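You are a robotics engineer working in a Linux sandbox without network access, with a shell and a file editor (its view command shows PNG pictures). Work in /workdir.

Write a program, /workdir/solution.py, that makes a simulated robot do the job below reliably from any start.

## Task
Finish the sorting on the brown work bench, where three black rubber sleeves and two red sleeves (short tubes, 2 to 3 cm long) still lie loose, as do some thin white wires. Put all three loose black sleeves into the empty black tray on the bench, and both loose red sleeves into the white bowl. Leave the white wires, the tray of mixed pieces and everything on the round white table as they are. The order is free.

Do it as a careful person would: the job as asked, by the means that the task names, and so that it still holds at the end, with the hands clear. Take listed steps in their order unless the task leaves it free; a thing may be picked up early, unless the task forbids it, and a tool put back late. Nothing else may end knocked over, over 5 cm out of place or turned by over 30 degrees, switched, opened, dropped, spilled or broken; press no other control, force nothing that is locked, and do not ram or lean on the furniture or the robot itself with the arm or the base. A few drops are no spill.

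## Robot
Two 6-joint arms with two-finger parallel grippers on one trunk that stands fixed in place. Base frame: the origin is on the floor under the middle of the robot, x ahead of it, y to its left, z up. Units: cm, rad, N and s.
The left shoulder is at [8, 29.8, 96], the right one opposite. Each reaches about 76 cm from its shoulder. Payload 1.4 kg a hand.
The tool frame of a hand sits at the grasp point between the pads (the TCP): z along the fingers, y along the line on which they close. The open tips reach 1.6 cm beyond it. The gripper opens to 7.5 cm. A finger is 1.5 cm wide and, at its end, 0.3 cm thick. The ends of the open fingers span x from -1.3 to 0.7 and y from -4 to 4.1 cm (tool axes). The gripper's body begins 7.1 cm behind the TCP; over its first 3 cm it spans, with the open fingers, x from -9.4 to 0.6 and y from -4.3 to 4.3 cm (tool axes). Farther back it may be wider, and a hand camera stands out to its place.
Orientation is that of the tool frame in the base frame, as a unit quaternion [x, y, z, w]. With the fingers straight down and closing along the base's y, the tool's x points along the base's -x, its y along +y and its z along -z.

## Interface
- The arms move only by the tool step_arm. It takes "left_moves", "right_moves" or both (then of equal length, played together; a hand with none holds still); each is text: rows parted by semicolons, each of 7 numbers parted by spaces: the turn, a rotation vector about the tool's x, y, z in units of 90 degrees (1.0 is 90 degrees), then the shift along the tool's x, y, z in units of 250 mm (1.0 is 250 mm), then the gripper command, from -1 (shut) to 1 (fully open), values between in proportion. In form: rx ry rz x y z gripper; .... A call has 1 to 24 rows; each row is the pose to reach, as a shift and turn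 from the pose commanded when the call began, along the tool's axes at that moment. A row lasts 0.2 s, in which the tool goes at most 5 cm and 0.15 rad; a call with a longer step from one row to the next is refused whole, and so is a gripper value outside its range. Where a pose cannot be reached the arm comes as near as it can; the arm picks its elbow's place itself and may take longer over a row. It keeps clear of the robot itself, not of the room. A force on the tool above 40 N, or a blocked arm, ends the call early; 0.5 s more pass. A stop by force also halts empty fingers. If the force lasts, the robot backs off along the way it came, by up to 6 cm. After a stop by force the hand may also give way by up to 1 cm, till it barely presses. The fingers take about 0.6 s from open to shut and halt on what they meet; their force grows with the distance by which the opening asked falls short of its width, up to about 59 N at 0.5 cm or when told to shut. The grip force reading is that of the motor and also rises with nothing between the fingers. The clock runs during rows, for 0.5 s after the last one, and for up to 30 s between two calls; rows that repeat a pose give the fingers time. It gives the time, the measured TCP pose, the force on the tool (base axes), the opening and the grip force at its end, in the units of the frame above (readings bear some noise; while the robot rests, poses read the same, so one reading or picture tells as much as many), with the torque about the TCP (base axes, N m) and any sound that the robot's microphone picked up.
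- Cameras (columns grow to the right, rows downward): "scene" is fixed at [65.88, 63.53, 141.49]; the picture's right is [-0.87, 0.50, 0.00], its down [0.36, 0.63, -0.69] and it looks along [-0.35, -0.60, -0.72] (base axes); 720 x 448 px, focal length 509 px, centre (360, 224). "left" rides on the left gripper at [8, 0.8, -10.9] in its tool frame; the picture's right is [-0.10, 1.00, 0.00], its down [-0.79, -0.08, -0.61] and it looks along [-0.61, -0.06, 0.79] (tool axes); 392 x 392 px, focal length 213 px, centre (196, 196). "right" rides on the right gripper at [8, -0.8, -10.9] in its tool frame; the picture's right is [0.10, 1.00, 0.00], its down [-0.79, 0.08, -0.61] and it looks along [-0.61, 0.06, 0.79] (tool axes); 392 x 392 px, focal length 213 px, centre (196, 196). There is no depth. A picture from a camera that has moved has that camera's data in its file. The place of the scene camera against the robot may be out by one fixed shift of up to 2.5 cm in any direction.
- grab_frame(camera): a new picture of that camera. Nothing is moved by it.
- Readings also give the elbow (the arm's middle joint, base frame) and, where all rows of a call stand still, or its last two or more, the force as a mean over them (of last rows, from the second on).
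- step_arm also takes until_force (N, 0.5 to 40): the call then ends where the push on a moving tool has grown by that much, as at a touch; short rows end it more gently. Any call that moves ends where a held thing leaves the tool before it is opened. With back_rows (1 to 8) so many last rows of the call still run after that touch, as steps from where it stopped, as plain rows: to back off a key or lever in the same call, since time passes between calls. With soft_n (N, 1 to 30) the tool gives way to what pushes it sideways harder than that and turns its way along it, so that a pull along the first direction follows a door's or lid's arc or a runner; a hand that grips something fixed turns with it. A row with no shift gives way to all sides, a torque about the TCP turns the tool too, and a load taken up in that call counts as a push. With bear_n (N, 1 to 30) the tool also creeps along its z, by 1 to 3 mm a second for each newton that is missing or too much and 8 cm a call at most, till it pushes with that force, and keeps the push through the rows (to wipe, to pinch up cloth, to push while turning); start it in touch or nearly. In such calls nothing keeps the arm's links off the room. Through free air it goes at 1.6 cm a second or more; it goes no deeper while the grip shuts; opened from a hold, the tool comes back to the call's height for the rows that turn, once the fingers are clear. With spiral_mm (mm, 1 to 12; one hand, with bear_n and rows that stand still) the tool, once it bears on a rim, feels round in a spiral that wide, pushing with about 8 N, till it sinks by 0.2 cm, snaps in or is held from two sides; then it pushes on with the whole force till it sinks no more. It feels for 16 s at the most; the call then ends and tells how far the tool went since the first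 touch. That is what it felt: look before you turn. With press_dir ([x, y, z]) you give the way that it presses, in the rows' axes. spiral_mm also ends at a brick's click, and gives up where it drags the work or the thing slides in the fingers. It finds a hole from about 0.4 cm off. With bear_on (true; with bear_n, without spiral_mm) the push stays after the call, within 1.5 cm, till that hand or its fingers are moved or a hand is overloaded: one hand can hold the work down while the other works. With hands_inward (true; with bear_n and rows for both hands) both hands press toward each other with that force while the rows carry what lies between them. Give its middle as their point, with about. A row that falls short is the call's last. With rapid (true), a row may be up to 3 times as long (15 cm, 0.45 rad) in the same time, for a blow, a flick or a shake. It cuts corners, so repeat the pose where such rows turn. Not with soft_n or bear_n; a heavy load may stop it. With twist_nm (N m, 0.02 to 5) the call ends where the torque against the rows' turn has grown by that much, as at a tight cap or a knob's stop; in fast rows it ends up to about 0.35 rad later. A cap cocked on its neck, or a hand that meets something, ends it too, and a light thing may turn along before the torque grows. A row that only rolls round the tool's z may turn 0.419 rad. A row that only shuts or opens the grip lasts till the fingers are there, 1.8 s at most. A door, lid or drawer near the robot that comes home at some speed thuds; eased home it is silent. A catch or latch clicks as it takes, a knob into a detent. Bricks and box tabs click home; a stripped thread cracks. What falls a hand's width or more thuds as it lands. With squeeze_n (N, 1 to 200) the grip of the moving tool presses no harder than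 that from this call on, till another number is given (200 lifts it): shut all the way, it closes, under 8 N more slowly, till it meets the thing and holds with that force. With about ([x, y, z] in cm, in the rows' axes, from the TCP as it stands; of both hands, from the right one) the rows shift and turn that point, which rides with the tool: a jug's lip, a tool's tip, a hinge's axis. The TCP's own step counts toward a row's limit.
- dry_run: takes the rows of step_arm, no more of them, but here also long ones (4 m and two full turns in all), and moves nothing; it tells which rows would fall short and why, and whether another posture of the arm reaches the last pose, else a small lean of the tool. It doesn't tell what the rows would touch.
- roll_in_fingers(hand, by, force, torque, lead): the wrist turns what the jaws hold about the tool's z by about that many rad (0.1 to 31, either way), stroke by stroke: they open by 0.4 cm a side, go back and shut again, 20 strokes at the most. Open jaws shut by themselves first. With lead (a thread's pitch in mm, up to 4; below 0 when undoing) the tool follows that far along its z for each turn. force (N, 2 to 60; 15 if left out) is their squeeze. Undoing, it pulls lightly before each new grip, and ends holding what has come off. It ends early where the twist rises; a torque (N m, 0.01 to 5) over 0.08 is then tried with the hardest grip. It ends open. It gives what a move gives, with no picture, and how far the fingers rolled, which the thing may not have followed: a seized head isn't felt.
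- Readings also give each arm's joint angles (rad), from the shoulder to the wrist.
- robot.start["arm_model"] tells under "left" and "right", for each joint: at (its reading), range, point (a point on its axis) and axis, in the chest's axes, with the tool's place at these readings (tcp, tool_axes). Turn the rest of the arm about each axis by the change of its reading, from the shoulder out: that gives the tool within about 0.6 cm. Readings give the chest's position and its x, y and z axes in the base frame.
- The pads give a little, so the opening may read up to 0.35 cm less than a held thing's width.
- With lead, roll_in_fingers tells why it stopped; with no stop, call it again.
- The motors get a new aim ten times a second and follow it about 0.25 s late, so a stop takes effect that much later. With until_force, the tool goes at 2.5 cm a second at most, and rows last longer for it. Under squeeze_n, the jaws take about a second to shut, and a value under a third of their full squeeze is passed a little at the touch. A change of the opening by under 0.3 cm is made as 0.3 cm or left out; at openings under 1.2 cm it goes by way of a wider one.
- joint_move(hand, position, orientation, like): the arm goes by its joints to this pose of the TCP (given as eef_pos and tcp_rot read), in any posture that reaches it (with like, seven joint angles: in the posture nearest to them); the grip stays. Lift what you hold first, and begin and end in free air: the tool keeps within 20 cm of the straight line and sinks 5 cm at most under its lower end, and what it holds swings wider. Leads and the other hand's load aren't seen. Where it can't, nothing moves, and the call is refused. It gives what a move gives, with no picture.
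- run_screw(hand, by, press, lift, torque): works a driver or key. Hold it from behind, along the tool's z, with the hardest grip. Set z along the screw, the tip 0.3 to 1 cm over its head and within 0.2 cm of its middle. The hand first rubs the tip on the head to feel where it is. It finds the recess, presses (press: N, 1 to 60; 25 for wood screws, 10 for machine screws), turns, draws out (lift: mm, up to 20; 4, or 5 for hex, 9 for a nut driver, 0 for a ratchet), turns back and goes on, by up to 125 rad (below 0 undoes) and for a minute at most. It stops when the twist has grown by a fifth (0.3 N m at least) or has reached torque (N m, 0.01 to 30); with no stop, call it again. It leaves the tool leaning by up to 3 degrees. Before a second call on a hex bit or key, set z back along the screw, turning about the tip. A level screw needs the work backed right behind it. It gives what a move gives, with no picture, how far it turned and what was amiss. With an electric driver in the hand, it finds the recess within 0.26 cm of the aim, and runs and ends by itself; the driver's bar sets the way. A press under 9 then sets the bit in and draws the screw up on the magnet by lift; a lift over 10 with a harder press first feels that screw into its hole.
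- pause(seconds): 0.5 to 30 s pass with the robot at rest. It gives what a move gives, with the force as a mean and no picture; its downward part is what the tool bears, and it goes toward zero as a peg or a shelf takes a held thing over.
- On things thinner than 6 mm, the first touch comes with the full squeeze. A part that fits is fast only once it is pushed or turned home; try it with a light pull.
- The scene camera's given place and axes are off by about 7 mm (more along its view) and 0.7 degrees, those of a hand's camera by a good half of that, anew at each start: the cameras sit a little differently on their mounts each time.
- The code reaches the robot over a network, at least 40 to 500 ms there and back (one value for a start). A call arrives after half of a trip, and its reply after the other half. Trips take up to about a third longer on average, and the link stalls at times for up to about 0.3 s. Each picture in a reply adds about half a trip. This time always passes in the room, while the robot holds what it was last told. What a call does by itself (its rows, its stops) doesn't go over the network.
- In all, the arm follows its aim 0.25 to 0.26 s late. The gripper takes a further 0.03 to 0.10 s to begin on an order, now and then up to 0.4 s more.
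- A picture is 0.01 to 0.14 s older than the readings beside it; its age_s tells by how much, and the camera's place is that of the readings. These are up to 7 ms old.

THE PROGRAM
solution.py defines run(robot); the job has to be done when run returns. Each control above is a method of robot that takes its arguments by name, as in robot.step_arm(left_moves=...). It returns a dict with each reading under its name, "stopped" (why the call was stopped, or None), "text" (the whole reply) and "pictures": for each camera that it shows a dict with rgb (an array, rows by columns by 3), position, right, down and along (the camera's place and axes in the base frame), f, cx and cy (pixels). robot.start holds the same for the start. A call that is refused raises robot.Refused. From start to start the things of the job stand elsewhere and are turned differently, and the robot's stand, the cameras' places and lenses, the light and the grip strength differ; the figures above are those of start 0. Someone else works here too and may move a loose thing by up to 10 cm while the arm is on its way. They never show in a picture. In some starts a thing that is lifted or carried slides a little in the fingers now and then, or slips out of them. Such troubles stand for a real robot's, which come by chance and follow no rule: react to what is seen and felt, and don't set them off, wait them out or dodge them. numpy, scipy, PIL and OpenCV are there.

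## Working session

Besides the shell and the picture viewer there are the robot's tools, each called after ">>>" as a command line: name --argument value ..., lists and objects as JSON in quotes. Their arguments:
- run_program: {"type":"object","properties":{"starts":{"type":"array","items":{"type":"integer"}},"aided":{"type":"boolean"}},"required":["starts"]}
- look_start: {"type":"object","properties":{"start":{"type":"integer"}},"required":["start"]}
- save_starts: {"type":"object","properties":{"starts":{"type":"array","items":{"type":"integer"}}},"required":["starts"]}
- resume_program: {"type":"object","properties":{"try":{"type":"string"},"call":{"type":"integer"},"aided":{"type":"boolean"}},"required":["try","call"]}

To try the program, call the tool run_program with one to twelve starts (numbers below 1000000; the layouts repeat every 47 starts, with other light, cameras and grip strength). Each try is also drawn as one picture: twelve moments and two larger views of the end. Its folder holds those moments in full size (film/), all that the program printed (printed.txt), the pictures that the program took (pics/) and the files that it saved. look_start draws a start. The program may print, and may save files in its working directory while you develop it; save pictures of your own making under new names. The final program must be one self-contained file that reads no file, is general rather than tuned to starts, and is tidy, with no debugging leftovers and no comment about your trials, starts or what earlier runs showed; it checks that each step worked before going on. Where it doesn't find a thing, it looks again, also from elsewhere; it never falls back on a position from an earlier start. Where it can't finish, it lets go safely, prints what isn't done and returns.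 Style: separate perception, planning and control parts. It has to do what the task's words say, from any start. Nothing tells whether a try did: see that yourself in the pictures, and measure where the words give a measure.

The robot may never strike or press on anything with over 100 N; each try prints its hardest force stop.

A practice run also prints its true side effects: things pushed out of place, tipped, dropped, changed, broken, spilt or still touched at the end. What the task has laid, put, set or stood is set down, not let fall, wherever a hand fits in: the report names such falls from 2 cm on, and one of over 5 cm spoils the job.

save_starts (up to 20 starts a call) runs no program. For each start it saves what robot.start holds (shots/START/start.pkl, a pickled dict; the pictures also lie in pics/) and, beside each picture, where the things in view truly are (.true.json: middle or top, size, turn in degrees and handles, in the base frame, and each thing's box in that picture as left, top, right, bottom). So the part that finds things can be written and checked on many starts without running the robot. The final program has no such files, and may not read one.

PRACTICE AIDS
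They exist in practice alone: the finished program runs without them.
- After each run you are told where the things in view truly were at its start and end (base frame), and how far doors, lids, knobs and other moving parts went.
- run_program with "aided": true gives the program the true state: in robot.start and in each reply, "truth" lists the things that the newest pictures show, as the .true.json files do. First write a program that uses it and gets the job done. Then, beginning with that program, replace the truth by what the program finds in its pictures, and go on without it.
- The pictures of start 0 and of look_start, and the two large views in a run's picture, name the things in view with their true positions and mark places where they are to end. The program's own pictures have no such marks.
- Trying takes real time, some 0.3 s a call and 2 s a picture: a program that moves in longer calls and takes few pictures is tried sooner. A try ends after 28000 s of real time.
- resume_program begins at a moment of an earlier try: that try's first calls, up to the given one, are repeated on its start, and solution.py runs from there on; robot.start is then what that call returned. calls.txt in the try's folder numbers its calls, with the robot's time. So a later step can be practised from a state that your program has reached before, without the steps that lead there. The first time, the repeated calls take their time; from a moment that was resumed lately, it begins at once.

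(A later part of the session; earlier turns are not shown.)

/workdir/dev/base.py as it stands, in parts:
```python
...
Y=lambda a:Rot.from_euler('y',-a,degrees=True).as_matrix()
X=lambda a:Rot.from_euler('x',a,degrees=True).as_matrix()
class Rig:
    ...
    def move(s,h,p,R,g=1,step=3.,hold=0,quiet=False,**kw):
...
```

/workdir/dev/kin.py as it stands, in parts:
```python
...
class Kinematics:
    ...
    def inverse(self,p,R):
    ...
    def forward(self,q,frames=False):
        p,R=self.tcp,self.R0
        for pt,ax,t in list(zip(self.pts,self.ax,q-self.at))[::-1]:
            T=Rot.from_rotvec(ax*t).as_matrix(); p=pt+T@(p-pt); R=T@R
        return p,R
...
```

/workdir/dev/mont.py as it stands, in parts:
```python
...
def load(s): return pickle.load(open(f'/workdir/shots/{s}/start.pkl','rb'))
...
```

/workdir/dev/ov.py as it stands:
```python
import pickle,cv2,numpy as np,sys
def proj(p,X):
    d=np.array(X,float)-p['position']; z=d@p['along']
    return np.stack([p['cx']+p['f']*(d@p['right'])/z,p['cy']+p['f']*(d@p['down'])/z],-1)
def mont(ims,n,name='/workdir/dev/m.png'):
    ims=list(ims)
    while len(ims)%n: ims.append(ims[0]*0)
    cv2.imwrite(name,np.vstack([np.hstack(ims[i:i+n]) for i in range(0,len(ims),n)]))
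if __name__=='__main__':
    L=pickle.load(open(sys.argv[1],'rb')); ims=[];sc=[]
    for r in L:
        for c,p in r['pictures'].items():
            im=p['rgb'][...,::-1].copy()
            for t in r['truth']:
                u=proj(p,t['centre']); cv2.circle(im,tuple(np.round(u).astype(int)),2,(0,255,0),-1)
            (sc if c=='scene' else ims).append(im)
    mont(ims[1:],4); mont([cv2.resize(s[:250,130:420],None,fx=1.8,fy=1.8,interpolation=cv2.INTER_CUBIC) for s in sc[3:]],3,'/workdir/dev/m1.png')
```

View /workdir/dev/m.png

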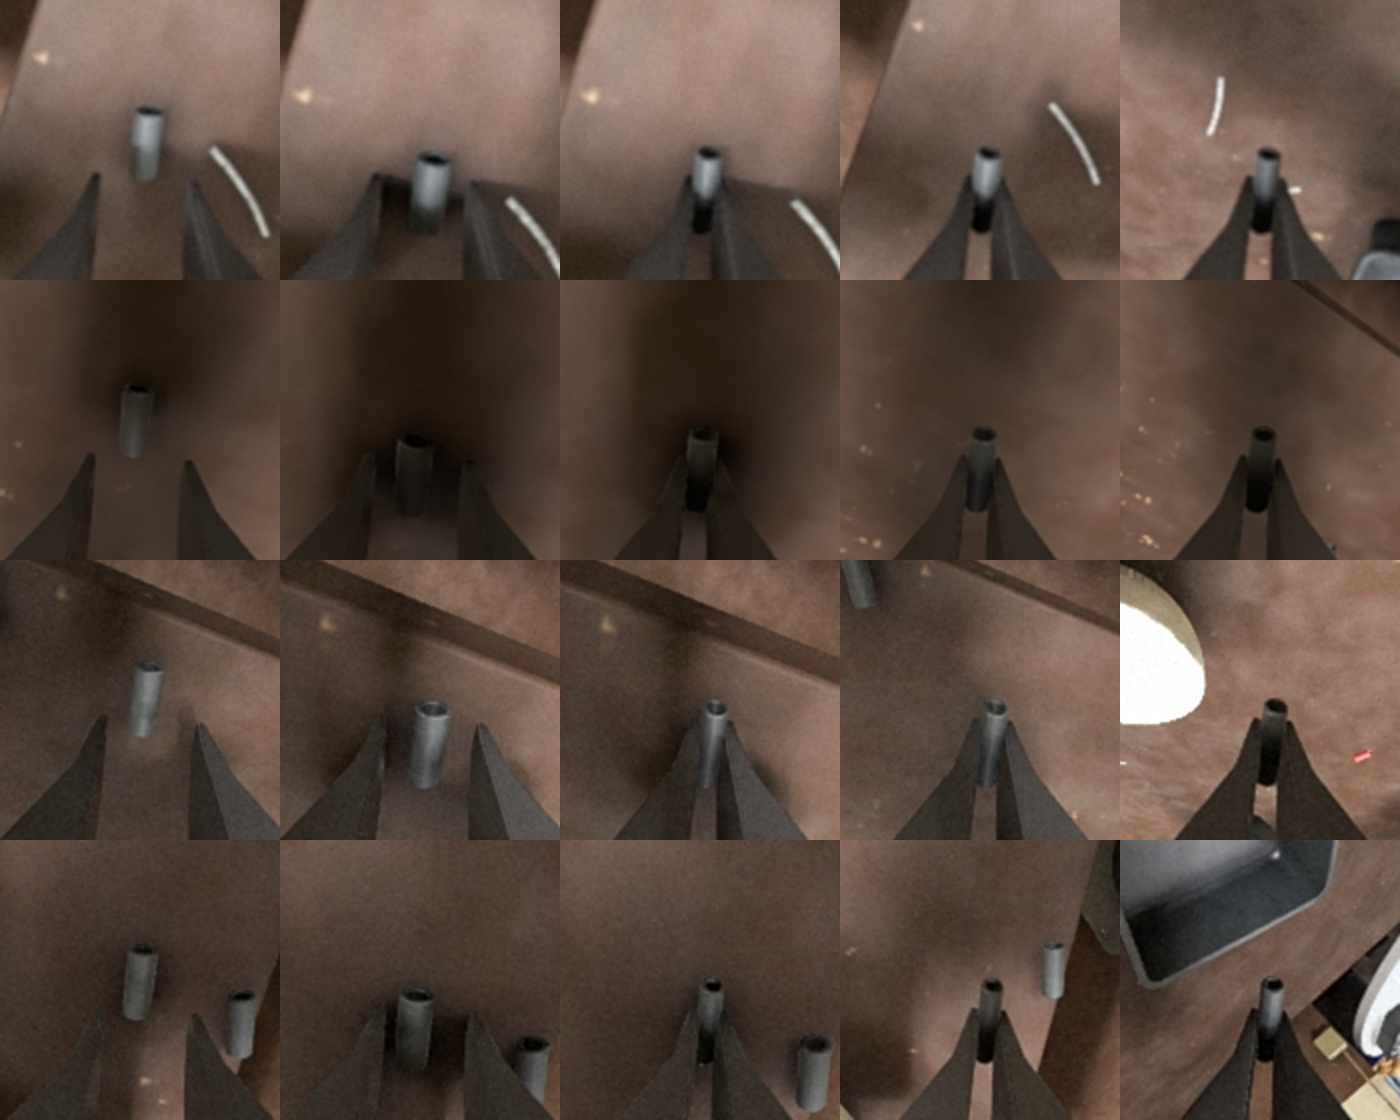

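```bash
cd /workdir && cat > dev/e4.py <<'E'
import sys; sys.path.insert(0,'dev')
from ov import *
from kin import *
from scipy.optimize import least_squares
np.set_printoptions(precision=2,suppress=True,linewidth=200)
for s in (12,13):
    am,rec=pickle.load(open(f'runs/006_start{s}/rec.pkl','rb')); K=Kinematics(am['right'],np.array(rec[0]['chest position']))
    Q=[];X=[];Yw=[];SL=[]
    for r in rec:
        t=[t for t in r['truth'] if t['centre'][2]>80 and 'sleeve' in t['name']][0]
        q,sl=K.inverse(r['right_eef_pos'],Rot.from_quat(r['right_tcp_rot']).as_matrix())
        Q.append(np.array(r['right_joint angles'])[[0,1,3,4,5,6]]); SL.append((sl,np.abs(q-Q[-1]).max())); X.append(t['centre']); Yw.append(t['yaw'])
    Q=np.array(Q);X=np.array(X)
    def res(x):
        out=[]
        for q,p,yw in zip(Q,X,Yw):
            P,R=K.forward(q+np.radians(x[:6])); out.append(P+x[6:9]+R@x[9:12]-p); out.append([((np.degrees(np.arctan2(R[1,0],R[0,0]))-yw+90)%180-90)*.1])
        return np.concatenate(out+[x*.01,[x[10]*5]])
    o=least_squares(res,np.zeros(12),loss='soft_l1',f_scale=.1); e=o.fun[:-13].reshape(-1,4); print(s,o.x,np.median(np.abs(e),0))
    for i in np.argsort(-np.abs(e).max(1))[:9]: print(i,e[i],Q[i],np.array(SL[i]),rec[i]['right_eef_pos'],rec[i]['right_contact_force'])
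E
python3 dev/e4.py
```

```text
12 [-0.66  0.04 -1.51  7.09 -2.09 -0.05  2.05 -0.21 -1.44  0.32 -0.    0.56] [0.06 0.08 0.07 0.05]
40 [-1.91 -0.71 -2.   -0.03] [0.47 0.68 1.11 1.3  1.51 0.92] [4.81 0.  ] [41.77, -6.64, 93.26] [9.5, 4.1, 1.8]
39 [ 1.12 -0.29  0.64 -0.07] [ 0.07  1.14  0.56  0.84  1.32 -0.84] [0.72 0.01] [67.97, -24.42, 87.69] [-11.1, -0.8, -1.4]
26 [ 0.87  0.31  1.1  -0.06] [ 0.21  1.1   0.67  0.61  1.84 -0.02] [1.2 0. ] [69.16, -21.35, 89.04] [-14.0, -2.8, -1.7]
5 [0.35 0.09 0.35 0.08] [0.74 1.08 0.55 1.19 1.21 0.51] [0.63 0.  ] [40.34, 11.82, 90.83] [-10.1, -8.3, -2.3]
8 [0.29 0.19 0.15 0.04] [0.09 1.08 0.72 0.73 1.6  0.02] [1.5  0.01] [66.61, -24.93, 86.79] [-12.2, -0.9, -2.2]
0 [-0.01 -0.02  0.25 -0.05] [0.95 0.96 0.75 1.33 1.78 1.2 ] [1.74 0.01] [34.1, 10.7, 89.14] [-4.3, -6.5, -0.9]
6 [ 0.03 -0.25 -0.01  0.22] [-0.09  0.95  1.01  0.38  1.33  1.66] [3.79 0.  ] [71.31, -27.33, 91.94] [9.6, -1.4, 0.4]
13 [-0.17  0.22 -0.05 -0.13] [ 0.42  0.7   1.31  0.79  1.84 -0.25] [7.27 0.  ] [51.62, -15.67, 88.09] [3.3, 2.4, -0.7]
3 [ 0.02 -0.22  0.03  0.11] [0.12 0.69 1.19 0.91 1.24 0.65] [5.71 0.  ] [53.0, -16.23, 92.45] [6.7, 0.6, 2.1]
13 [ 0.29  0.04 -0.93  5.22  1.23 -2.43  1.6   0.34 -1.08  0.33 -0.    0.66] [0.04 0.08 0.06 0.04]
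7 [-1.64 -1.09 -3.11 -0.17] [ 0.61  0.81  1.22  0.24  1.31 -0.05] [6.13 0.  ] [53.3, 8.41, 90.17] [10.8, 6.7, -0.5]
12 [ 0.51  0.22  0.98 -0.05] [0.2  1.03 0.67 0.74 1.59 1.37] [1.16 0.  ] [68.61, -13.4, 93.34] [-14.5, -3.5, -3.9]
6 [ 0.45  0.13  0.54 -0.16] [0.42 1.12 0.63 0.66 1.75 1.74] [1. 0.] [67.5, -1.24, 91.19] [-15.0, -7.0, -1.3]
29 [ 0.07  0.29  0.02 -0.15] [0.53 1.15 0.74 0.45 1.75 1.76] [1.61 0.  ] [65.47, 5.94, 88.49] [2.7, 0.4, 1.4]
5 [ 0.02 -0.08 -0.27 -0.06] [0.42 0.85 1.32 0.18 1.48 1.65] [7.31 0.  ] [60.59, 0.81, 88.04] [0.8, 0.1, 1.4]
41 [ 0.07 -0.23  0.1  -0.03] [-0.09  1.03  0.78  0.71  1.23 -0.25] [1.93 0.  ] [66.15, -31.09, 88.04] [13.4, -2.0, 0.6]
8 [-0.04 -0.23  0.   -0.02] [-0.23  0.8   1.2   0.95  1.25  0.04] [5.85 0.  ] [51.72, -35.39, 86.0] [5.0, -2.3, 0.0]
25 [-0.02  0.09  0.23  0.  ] [ 1.15  0.88  1.06  1.38  1.86 -1.33] [4.28 0.  ] [31.24, 5.13, 88.14] [-1.4, -1.5, 0.8]
40 [ 0.03  0.22 -0.06  0.16] [ 0.44  1.06  0.68  0.56  1.94 -0.86] [1.24 0.  ] [68.09, -10.6, 93.93] [-10.5, -5.6, -2.1]
```

```bash
cd /workdir && sed -n 24,32p runs/006_start13/calls.txt; python3 - <<'E'
import pickle,numpy as np
am,rec=pickle.load(open('/workdir/runs/006_start13/rec.pkl','rb'))
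P=[(r['cmd'][0].tolist(),r['cmd'][1].tolist()) for r in rec[5:8]]
open('/workdir/solution.py','w').write(open('/workdir/dev/base.py').read()+f'''
def run(robot):
    g=Rig(robot); h='right'
    def show(n): print(n,g.r['clock'],g.r['right_eef_pos'],[t['centre'] for t in g.r['truth'] if t['centre'][2]>80 and 'sleeve' in t['name']])
    for p,R in {P}:
        R=np.array(R)
        g.r=robot.joint_move(hand=h,position=p,orientation=Rot.from_matrix(R).as_quat().tolist()); g.cmd[h]=[np.array(p,float),R]; show('jm')
        for i in range(3): g.move(h,p,R,-1,quiet=True); show('still')
''')
E
```

```text
24 24.4 s step_arm
25 24.6 s grab_frame
26 26.1 s joint_move
27 27.1 s step_arm
28 28.1 s joint_move
29 29.1 s step_arm
30 31.1 s joint_move
31 32.0 s step_arm
32 33.3 s joint_move
```

>>> resume_program --try "006_start13" --call 30 --aided true

```text
start 13: the program crashed; ended at 31 s after 1 calls; force stops 0; side effects: black sleeve is still touched; picture: runs/007_start13/film.png
truly, at the start (base frame, cm): black sleeve middle [50.4, -2.2, 72.6], turned -148.0 degrees; spare tray middle [80.3, -15.8, 74.7], turned 173.0 degrees; black sleeve middle [59.4, -22.9, 72.6], turned 34.0 degrees; black sleeve middle [41.6, -19.8, 72.6], turned -156.0 degrees; red sleeve middle [48.0, 18.5, 72.4], turned -51.0 degrees; cereal bowl middle [70.9, 4.8, 75.4], turned -61.0 degrees; red sleeve middle [49.5, 23.6, 72.4], turned -178.0 degrees; white wire middle [54.1, 5.5, 72.1], turned 0.0 degrees; white wire middle [58.1, -30.0, 72.1], turned -30.0 degrees
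truly, at the end (base frame, cm): black sleeve middle [50.4, -2.2, 72.6], turned -148.0 degrees; spare tray middle [80.3, -15.8, 74.7], turned 173.0 degrees; black sleeve middle [59.4, -22.9, 72.6], turned 34.0 degrees; black sleeve middle [40.0, -18.5, 91.5], turned -92.0 degrees; red sleeve middle [48.0, 18.5, 72.4], turned -51.0 degrees; cereal bowl middle [70.9, 4.8, 75.4], turned -61.0 degrees; red sleeve middle [49.5, 23.6, 72.4], turned -178.0 degrees; white wire middle [58.1, -30.0, 72.1], turned -30.0 degrees; white wire middle [54.1, 5.5, 72.1], turned 0.0 degrees; white wire middle [68.1, -28.0, 72.1], turned -90.0 degrees
Traceback (most recent call last):
  File "solution.py", line 34, in run
    g.r=robot.joint_move(hand=h,position=p,orientation=Rot.from_matrix(R).as_quat().tolist()); g.cmd[h]=[np.array(p,float),R]; show('jm')
        ~~~~~~~~~~~~~~~~^^^^^^^^^^^^^^^^^^^^^^^^^^^^^^^^^^^^^^^^^^^^^^^^^^^^^^^^^^^^^^^^^^^^^
Refused: it found no way there; nothing moved
```

```bash
cd /workdir && python3 - <<'E'
import pickle,numpy as np
am,rec=pickle.load(open('/workdir/runs/006_start13/rec.pkl','rb'))
P=[(r['cmd'][0].tolist(),r['cmd'][1].tolist()) for r in rec[3:8]]
open('/workdir/solution.py','w').write(open('/workdir/dev/base.py').read()+f'''
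def run(robot):
    g=Rig(robot); h='right'
    def show(n): print(n,g.r['clock'],g.r['right_eef_pos'],[t['centre'] for t in g.r['truth'] if t['centre'][2]>80 and 'sleeve' in t['name']])
    for p,R in {P}:
        R=np.array(R)
        try: g.r=robot.joint_move(hand=h,position=p,orientation=Rot.from_matrix(R).as_quat().tolist())
        except robot.Refused as e: print(e); continue
        g.cmd[h]=[np.array(p,float),R]; show('jm')
        for i in range(3): g.move(h,p,R,-1,quiet=True); show('still')
''')
E
```

```text
(no output)
```

>>> resume_program --try "006_start13" --call 31 --aided true

```text
start 13: the program ran to its end; ended at 54 s after 20 calls; force stops 0; side effects: black sleeve is still touched; picture: runs/008_start13/film.png
truly, at the start (base frame, cm): black sleeve middle [50.4, -2.2, 72.6], turned -148.0 degrees; spare tray middle [80.3, -15.8, 74.7], turned 173.0 degrees; black sleeve middle [59.4, -22.9, 72.6], turned 34.0 degrees; black sleeve middle [41.6, -19.8, 72.6], turned -156.0 degrees; red sleeve middle [48.0, 18.5, 72.4], turned -51.0 degrees; cereal bowl middle [70.9, 4.8, 75.4], turned -61.0 degrees; red sleeve middle [49.5, 23.6, 72.4], turned -178.0 degrees; white wire middle [54.1, 5.5, 72.1], turned 0.0 degrees; white wire middle [58.1, -30.0, 72.1], turned -30.0 degrees
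truly, at the end (base frame, cm): black sleeve middle [50.4, -2.2, 72.6], turned -148.0 degrees; spare tray middle [80.3, -15.8, 74.7], turned 173.0 degrees; black sleeve middle [59.4, -22.9, 72.6], turned 34.0 degrees; black sleeve middle [54.0, 7.8, 87.4], turned -136.0 degrees; red sleeve middle [48.0, 18.5, 72.4], turned -51.0 degrees; cereal bowl middle [70.9, 4.8, 75.4], turned -61.0 degrees; red sleeve middle [49.5, 23.6, 72.4], turned -178.0 degrees; white wire middle [54.1, 5.5, 72.1], turned 0.0 degrees; white wire middle [82.2, 16.8, 72.1], turned -17.0 degrees; white wire middle [81.9, 18.5, 72.1], turned -6.0 degrees; white wire middle [81.0, 25.1, 72.1], turned -4.0 degrees; white wire middle [85.0, 20.8, 72.1], turned 49.0 degrees; white wire middle [88.2, 19.9, 72.1], turned -36.0 degrees; white wire middle [90.0, 14.1, 72.1], turned 50.0 degrees; white wire middle [90.0, 15.9, 72.1], turned 59.0 degrees; white wire middle [58.1, -30.0, 72.1], turned -30.0 degrees
jm 33.1 [67.81, -15.1, 89.08] [[69.0, -15.8, 87.4]]
still 34.0 [67.83, -15.14, 89.11] [[69.0, -15.8, 87.4]]
still 35.0 [67.83, -15.14, 89.11] [[69.0, -15.8, 87.4]]
still 35.9 [67.84, -15.13, 89.12] [[69.0, -15.8, 87.4]]
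jm 37.5 [35.55, -11.28, 90.2] [[35.8, -12.7, 89.1]]
still 38.4 [35.54, -11.28, 90.2] [[35.8, -12.7, 89.1]]
still 39.4 [35.54, -11.28, 90.2] [[35.8, -12.7, 89.1]]
still 40.3 [35.54, -11.28, 90.2] [[35.8, -12.7, 89.1]]
jm 41.8 [60.6, 0.67, 87.97] [[61.3, 1.1, 85.6]]
still 42.7 [60.54, 0.73, 87.79] [[61.2, 1.1, 85.3]]
still 43.7 [60.54, 0.73, 87.78] [[61.2, 1.1, 85.3]]
still 44.6 [60.54, 0.73, 87.78] [[61.2, 1.1, 85.3]]
jm 46.0 [67.7, -1.21, 91.37] [[66.9, -1.7, 86.1]]
still 46.9 [67.48, -1.35, 90.45] [[67.5, -1.5, 87.2]]
still 47.9 [67.62, -1.29, 90.83] [[67.8, -1.3, 88.2]]
still 48.8 [67.63, -1.29, 90.83] [[67.8, -1.3, 88.2]]
jm 50.8 [53.1, 8.24, 89.97] [[55.8, 9.0, 89.1]]
still 51.8 [53.36, 8.45, 90.49] [[56.0, 9.1, 91.4]]
still 52.7 [53.24, 8.34, 90.22] [[54.1, 7.9, 87.6]]
still 53.6 [53.14, 8.28, 90.04] [[54.0, 7.8, 87.4]]
```

```bash
cd /workdir && cat > dev/f1.py <<'E'
import sys; sys.path.insert(0,'dev')
from ov import *
from kin import *
from scipy.optimize import least_squares
from scipy.ndimage import map_coordinates
np.set_printoptions(precision=2,suppress=True,linewidth=200)
def nominal(h):
    sg=1 if h=='left' else -1
    al=np.array([-.6098,-.0598*sg,.7903]); ri=np.array([-.0975*sg,.9952,0]); al/=np.linalg.norm(al); ri-=al*(ri@al); ri/=np.linalg.norm(ri)
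    return np.array([8.02,.79*sg,-10.91]),np.stack([ri,np.cross(al,ri),al],1)
G={}
for s in range(20):
    d=pickle.load(open(f'shots/{s}/start.pkl','rb'))
    for h in ('left','right'): G[s,h]=[(d['pictures'][h]['rgb'],d[h+'_opening'])]
for r in pickle.load(open('runs/003_start0/log.pkl','rb'))[:-2]:
    if 'left' in r['pictures']: G[0,'left'].append((r['pictures']['left']['rgb'],r['state']['left_opening']))
for s in (1,4,12,13,15,17):
    for r in pickle.load(open(f'runs/005_start{s}/log.pkl','rb'))[1::3]:
        for h in ('left','right'):
            if h in r['pictures']: G[s,h].append((r['pictures'][h]['rgb'],r['state'][h+'_opening']))
keys=list(G)
IM={k:[cv2.GaussianBlur(np.log(i[...,0].astype(np.float32)+10),(0,0),.7) for i,_ in G[k]] for k in keys}
M0=np.array([[.5,.2,1.6],[.65,.7,-.5],[1.,2.7,-6],[.5,0,1.6],[-.5,0,1.6],[-4.5,0.0,-3.6]])
SEG=[(0,1,8,1),(1,2,14,1),(3,0,2,1),(3,4,3,-1),(4,5,14,-1)]
def pts(M,op):
    A=[];B=[];S=[]
    for side in (1,-1):
        for a,b,n,sg in SEG:
            t=((np.arange(n)+1)/(n+1))[:,None]; f=lambda t:(M[a]+(M[b]-M[a])*t+[0,op/2,0])*[1,side,1]
            A.append(f(t)); B.append(f(t+.01)); S+=[side*sg]*n
    return np.vstack(A),np.vstack(B),np.array(S)
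def pj(h,m,X):
    c,A=nominal(h); Y=(X-c-m[:3])@(Rot.from_rotvec(np.radians(m[3:])).as_matrix()@A); return Y[:,:2]/Y[:,2:]*212.9+195.5
def normals(h,m,M,op):
    A,B,S=pts(M,op); u=pj(h,m,A); t=pj(h,m,B)-u; t/=np.linalg.norm(t,axis=1)[:,None]; return u,np.c_[t[:,1],-t[:,0]]*S[:,None]
M=M0.copy(); mount={k:np.zeros(6) for k in keys}
for it,rad in enumerate((14,10,8,6,4,3,2,2)):
    OBS={}
    for k in keys:
        OBS[k]=[]
        for im,(_,op) in zip(IM[k],G[k]):
            u,n=normals(k[1],mount[k],M,op); t=np.arange(-rad,rad+.01,.1); P=u[:,None]+n[:,None]*t[None,:,None]
            v=np.gradient(map_coordinates(im,[P[...,1],P[...,0]],order=3),axis=1)*10; j=v.argmax(1)
            OBS[k].append((op,P[np.arange(len(u)),j],n,(v.max(1)>.06)*1.))
    def rk(k,m,M): return np.concatenate([((pj(k[1],m,pts(M,op)[0])-e)*n).sum(1)*w for op,e,n,w in OBS[k]]+[m[:3]*.7,m[3:]*1.5])
    if it<2:
        for k in keys: mount[k]=least_squares(lambda m:rk(k,m,M),mount[k],loss='soft_l1').x
        continue
    def res(x):
        Mx=x[:18].reshape(6,3)
        return np.concatenate([rk(k,x[18+6*i:24+6*i],Mx) for i,k in enumerate(keys)]+[(Mx-M0).ravel()*.5,(Mx-M0)[[0,3,4,2,5],2]*10])
    x0=np.r_[M.ravel(),np.concatenate([mount[k] for k in keys])]; sp=np.zeros((len(res(x0)),len(x0))); sp[:,:18]=1; a=0
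    for i,k in enumerate(keys): n=len(rk(k,mount[k],M)); sp[a:a+n,18+6*i:24+6*i]=1; a+=n
    o=least_squares(res,x0,loss='soft_l1',f_scale=.4,jac_sparsity=sp,max_nfev=25,x_scale='jac'); M=o.x[:18].reshape(6,3); mount={k:o.x[18+6*i:24+6*i] for i,k in enumerate(keys)}
    print(rad,np.percentile(np.abs(o.fun),[50,80,95]))
print(M); mm=np.array(list(mount.values())); print(mm.mean(0),mm.std(0),np.abs(mm).max(0))
pickle.dump(mount,open('dev/mount.pkl','wb'))
ims=[]
for k,j in (((0,'left'),4),((0,'left'),0),((1,'left'),1),((13,'right'),2)):
    rgb,op=G[k][j]; im=cv2.resize(rgb[150:290,100:290,::-1],None,fx=4,fy=4,interpolation=cv2.INTER_CUBIC)
    for u in pj(k[1],mount[k],pts(M,op)[0]): cv2.circle(im,tuple(np.round((u-[100,150]+.5)*4-.5).astype(int)),1,(0,255,0),-1)
    ims.append(im)
mont(ims,2)
for k in keys:
    if len(G[k])>1: print(k,mount[k])
E
time python3 dev/f1.py
```

```text
8 [0.27 0.9  6.21]
6 [0.14 0.61 4.75]
4 [0.15 0.59 2.73]
3 [0.   0.35 1.91]
2 [0.02 0.32 1.14]
2 [0.02 0.36 1.15]
[[ 0.82  0.3   1.26]
 [-0.31 -1.22  9.95]
 [ 1.06  1.73 -6.01]
 [ 0.3   0.1   2.09]
 [-0.89 -0.01  1.58]
 [-5.36  0.24 -3.6 ]]
[ 0.01  0.01  0.21 -0.08  0.   -0.01] [0.31 0.28 0.41 0.36 0.56 0.35] [0.83 0.89 1.03 1.77 1.75 1.49]
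(0, 'left') [-0.41  0.36  0.44 -0.06 -0.21  0.26]
(1, 'left') [-0.44  0.04  0.98  0.15  0.32  0.04]
(1, 'right') [ 0.07  0.21 -0.36  0.93  0.91  0.2 ]
(4, 'left') [ 0.13 -0.09 -0.23 -0.47 -0.33 -0.97]
(4, 'right') [ 0.22 -0.26  0.01 -0.02  0.47  0.21]
(12, 'left') [ 0.16 -0.57  0.25 -0.38 -0.18 -0.23]
(12, 'right') [ 0.17 -0.21  0.33  0.03  0.95 -0.19]
(13, 'left') [ 0.09  0.02  0.28 -0.03 -0.36  0.06]
(13, 'right') [ 0.09 -0.11  0.12 -0.34  1.75 -0.18]
(15, 'left') [-0.49 -0.24  0.26 -0.03 -0.11  0.21]
(15, 'right') [-0.29 -0.33  0.35  0.11  0.11 -0.08]
(17, 'left') [ 0.19  0.12  0.39  0.26 -0.01  0.36]
(17, 'right') [-0.46 -0.17  0.38 -0.39  0.46  0.25]
real	1m56.181s
user	1m47.738s
sys	0m0.617s
```

View /workdir/dev/m.png

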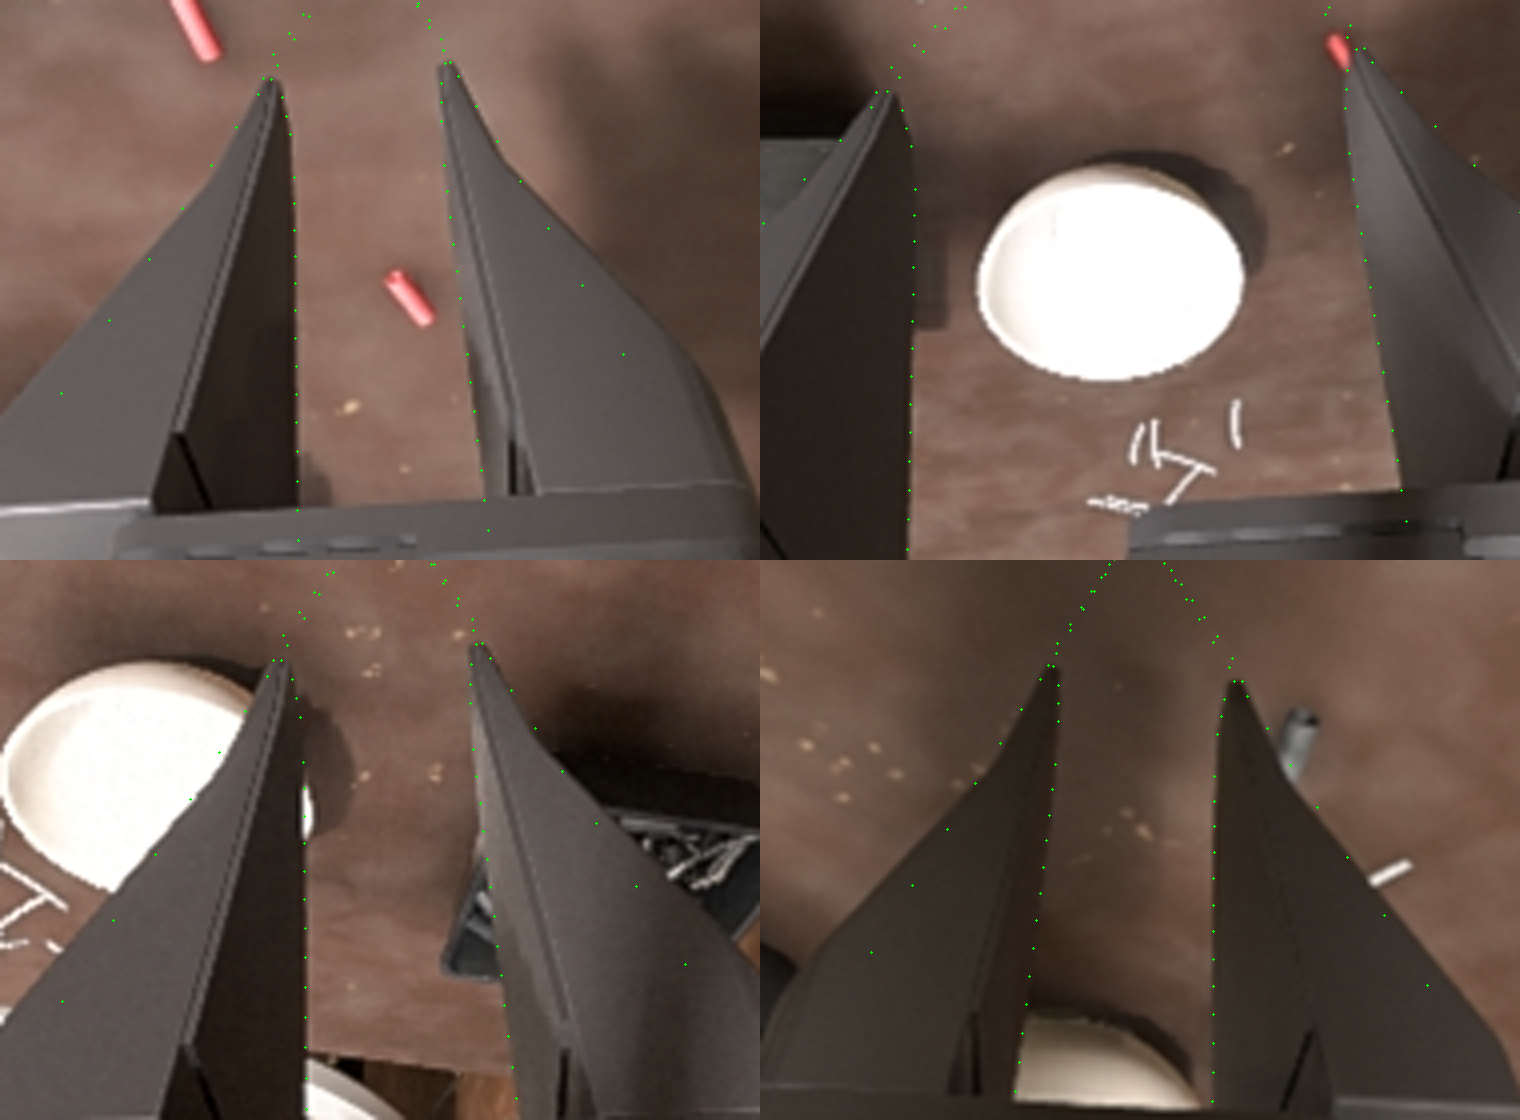

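```bash
cd /workdir && python3 - <<'E'
s=open('dev/f1.py').read()
s=s.replace("M0=np.array([[.5,.2,1.6],[.65,.7,-.5],[1.,2.7,-6],[.5,0,1.6],[-.5,0,1.6],[-4.5,0.0,-3.6]])","M0=np.array([[.45,.2,1.6],[.7,.72,-.9],[1.1,2.2,-4.2],[.45,0,1.6],[-.6,0,1.6],[-4.2,0.15,-2.8]])")
s=s.replace("(Mx-M0)[[0,3,4,2,5],2]*10]","(Mx-M0)[[0,3,4,2,5],2]*300,(Mx-M0)[[0,3],0]*20,(Mx-M0)[1]*10]").replace("(14,10,8,6,4,3,2,2)","(14,8,5,3,2,1.5)").replace("max_nfev=25","max_nfev=15").replace("m[3:]*1.5","m[3:]*3")
open('dev/f1.py','w').write(s)
E
time python3 dev/f1.py
```

```text
5 [0.18 0.48 3.52]
3 [0.14 0.39 1.24]
2 [0.12 0.36 0.83]
1.5 [0.11 0.32 0.77]
[[ 0.48  0.25  1.6 ]
 [ 0.53  0.72 -1.16]
 [ 0.57  1.96 -4.2 ]
 [ 0.45  0.05  1.6 ]
 [-0.79 -0.    1.6 ]
 [-4.58  0.18 -2.8 ]]
[-0.08 -0.05 -0.02 -0.27  0.17 -0.07] [0.41 0.34 0.4  1.35 1.67 0.68] [1.14 1.83 1.12 8.5  7.29 4.11]
(0, 'left') [-0.45  0.22  0.26 -0.42 -0.19 -0.1 ]
(1, 'left') [-0.46 -0.04  0.87 -0.1   0.11 -0.13]
(1, 'right') [ 0.22  0.04 -0.23  0.3  -0.28 -0.09]
(4, 'left') [ 0.05  0.04 -0.39 -0.07 -0.13 -0.68]
(4, 'right') [ 0.15 -0.11 -0.18  0.34  0.63  0.62]
(12, 'left') [-0.   -0.44 -0.    0.04  0.42  0.09]
(12, 'right') [ 0.21 -0.1   0.24  0.23  0.57  0.18]
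(13, 'left') [ 0.02 -0.02  0.11 -0.09 -0.21 -0.08]
(13, 'right') [0.29 0.16 0.18 0.29 0.51 0.6 ]
(15, 'left') [-0.55 -0.31  0.13 -0.2  -0.06  0.06]
(15, 'right') [-0.3  -0.24  0.25  0.29 -0.07  0.18]
(17, 'left') [ 0.08 -0.14  0.11 -0.54  0.42 -0.25]
(17, 'right') [-0.39 -0.1   0.34 -0.13 -0.12  0.38]
real	0m45.702s
user	0m42.658s
sys	0m0.416s
```

View /workdir/dev/m.png

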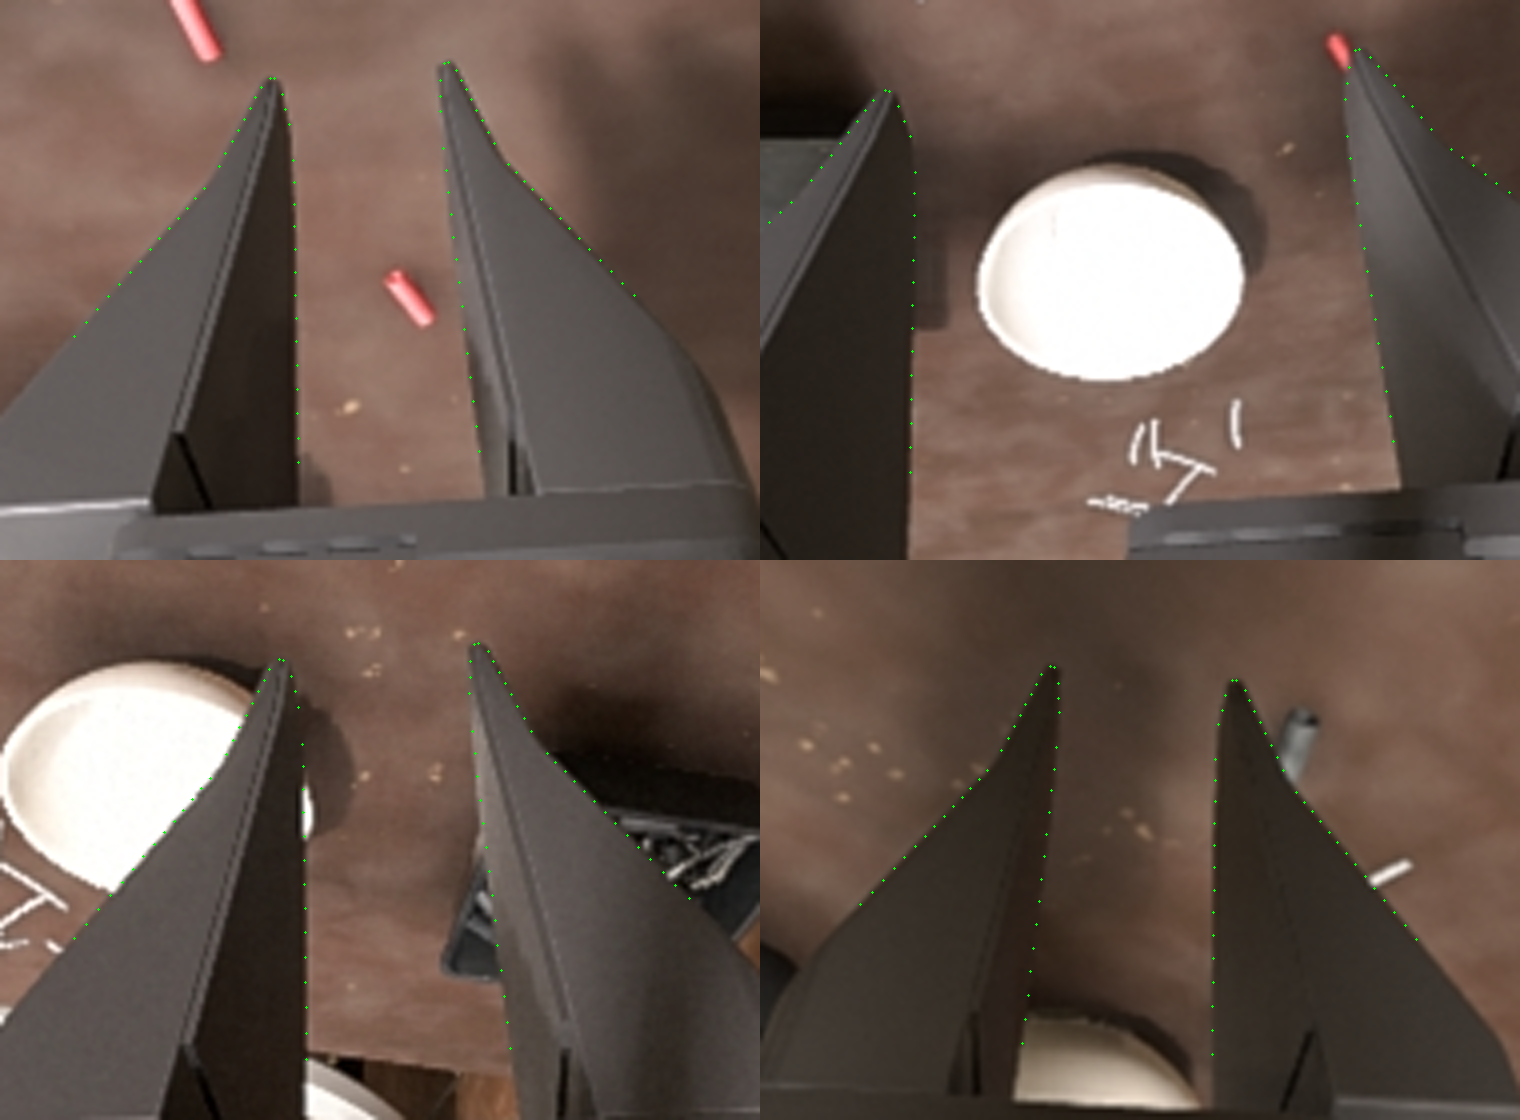

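```bash
cd /workdir; ls; ls dev runs shots; cat dev/kin.py; cat dev/base.py
```

```text
dev
pics
runs
shots
solution.py
start0
dev:
base.py
c1.py
camerr.py
e1.pkl
e1.py
e2.py
e3.py
e4.py
f1.py
g1.py
g2.py
kin.py
m.png
m1.png
m2.png
mont.py
mount.pkl
ov.py
t1.py
tru.py

runs:
002_start0
003_start0
004_start0
005_start1
005_start12
005_start13
005_start15
005_start17
005_start4
006_start12
006_start13
006_start15
006_start4
007_start13
008_start13

shots:
0
1
10
11
12
13
14
15
16
17
18
19
2
3
4
5
6
7
8
9
import numpy as np
from scipy.spatial.transform import Rotation as Rot
class Kinematics:
    def __init__(self, model, chest):
        use=[0,1,3,4,5,6]
        self.at=np.array(model['at'])[use]; self.range=np.array(model['range'])[use]
        pts=np.array(model['point'])[use]+chest; ax=np.array(model['axis'])[use]; ax/=np.linalg.norm(ax,axis=1)[:,None]
        self.pts,self.ax=pts,ax
        self.tcp=np.array(model['tcp'])+chest; self.R0=Rot.from_matrix(np.array(model['tool_axes']).T).as_matrix()
        self.base=pts[0]
        side=ax[1]; out=np.cross(side,[0,0,1.])
        wrist=pts[4]+ax[4]*((pts[5]-pts[4])@ax[4])
        self.wrist_in_tool=self.R0.T@(wrist-self.tcp)
        flat=lambda p: (p-self.base)@out+1j*p[2]
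        chain=np.array([flat(p) for p in (pts[1],pts[2],pts[3],wrist)])
        self.shoulder=chain[0]; self.links=np.abs(np.diff(chain))
        z=self.R0[:,2]; a6=np.cross(z,side)
        self.sign=np.sign([ax[0,2],-1,-1,-1,ax[4]@a6,ax[5]@z])
        self.zero=np.zeros(6)
        q,_=self.inverse(self.tcp,self.R0); self.zero=self.at-q
    def inverse(self,p,R):
        p=np.asarray(p,float)
        w=p+R@self.wrist_in_tool; d=w-self.base
        yaw=np.arctan2(d[...,1],d[...,0]); c,s=np.cos(yaw),np.sin(yaw)
        out=np.stack([c,s,0*c],-1); side=np.stack([-s,c,0*c],-1)
        dot=lambda a,b:(a*b).sum(-1)
        z=R[...,2]; hand=dot(z,out)+1j*z[...,2]; pitch=np.angle(hand*1j)-np.pi/2
        swing=np.arcsin(np.clip(dot(z,side),-1,1))
        a6=np.cross(z,side)
        roll=np.arctan2(dot(R[...,1],a6),-dot(R[...,0],a6))
        span=np.hypot(d[...,0],d[...,1])+1j*w[...,2]-self.links[2]*np.exp(1j*pitch)-self.shoulder
        a,b=self.links[:2]; L=np.abs(span)
        bend=np.arccos(np.clip((L*L-a*a-b*b)/(2*a*b),-1,1))
        upper=np.angle(span)+np.arctan2(b*np.sin(bend),a+b*np.cos(bend))
        q=np.stack([yaw,upper,-bend,pitch-upper+bend,swing,roll],-1)*self.sign+self.zero
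        return q,a+b-L
    def forward(self,q,frames=False):
        p,R=self.tcp,self.R0
        for pt,ax,t in list(zip(self.pts,self.ax,q-self.at))[::-1]:
            T=Rot.from_rotvec(ax*t).as_matrix(); p=pt+T@(p-pt); R=T@R
        return p,R
    def ok(self,p,R,m=.05):
        q,slack=self.inverse(p,R)
        return (slack>.3)&(q>self.range[:,0]+m).all(-1)&(q<self.range[:,1]-m).all(-1)
import numpy as np, pickle, time, cv2
from scipy.spatial.transform import Rotation as Rot
np.set_printoptions(precision=2,suppress=True,linewidth=200)
D=np.diag([-1.,1,-1])
Z=lambda a:Rot.from_euler('z',a,degrees=True).as_matrix()
Y=lambda a:Rot.from_euler('y',-a,degrees=True).as_matrix()
X=lambda a:Rot.from_euler('x',a,degrees=True).as_matrix()
class Rig:
    def __init__(s,robot):
        s.robot=robot; s.r=robot.start; s.log=[]
        s.cmd={h:list(s.pose(h)) for h in ('left','right')}
    def pose(s,h): return np.array(s.r[h+'_eef_pos']),Rot.from_quat(s.r[h+'_tcp_rot']).as_matrix()
    def move(s,h,p,R,g=1,step=3.,hold=0,quiet=False,**kw):
        p=np.array(p,float)
        p0,R0=s.cmd[h]; d=R0.T@(p-p0); w=Rot.from_matrix(R0.T@R).as_rotvec()
        n=int(max(1,np.ceil(np.linalg.norm(d)/step),np.ceil(np.linalg.norm(w)/.14)))
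        if n+hold>24:
            s.move(h,(p+p0)/2,R0@Rot.from_rotvec(w/2).as_matrix(),g,step,quiet=True); return s.move(h,p,R,g,step,hold,**kw)
        rows=[' '.join('%.5f'%v for v in [*(w*min(k,n)/n/(np.pi/2)),*(d*min(k,n)/n/25),g]) for k in range(1,n+1+hold)]
        r=s.r=s.robot.step_arm(**{h+'_moves':';'.join(rows)},**kw)
        s.cmd[h]=[p,R]
        e=Rot.from_matrix(s.pose(h)[1]@R.T).as_rotvec()
        if not quiet: print(h,p,'at',s.pose(h)[0],'err',s.pose(h)[0]-p,np.round(np.degrees(e),1),'F',r[h+'_contact_force'],'op',r[h+'_opening'],r[h+'_finger_force'],r['stopped'],r['clock'])
        return r
    def pic(s,c,tag=None):
        r=s.robot.grab_frame(camera=c); r['state']={k:v for k,v in s.r.items() if k!='pictures'}; r['tag']=tag; s.log.append(r); return r['pictures'][c]
    def save(s): pickle.dump(s.log,open('log.pkl','wb'))
```

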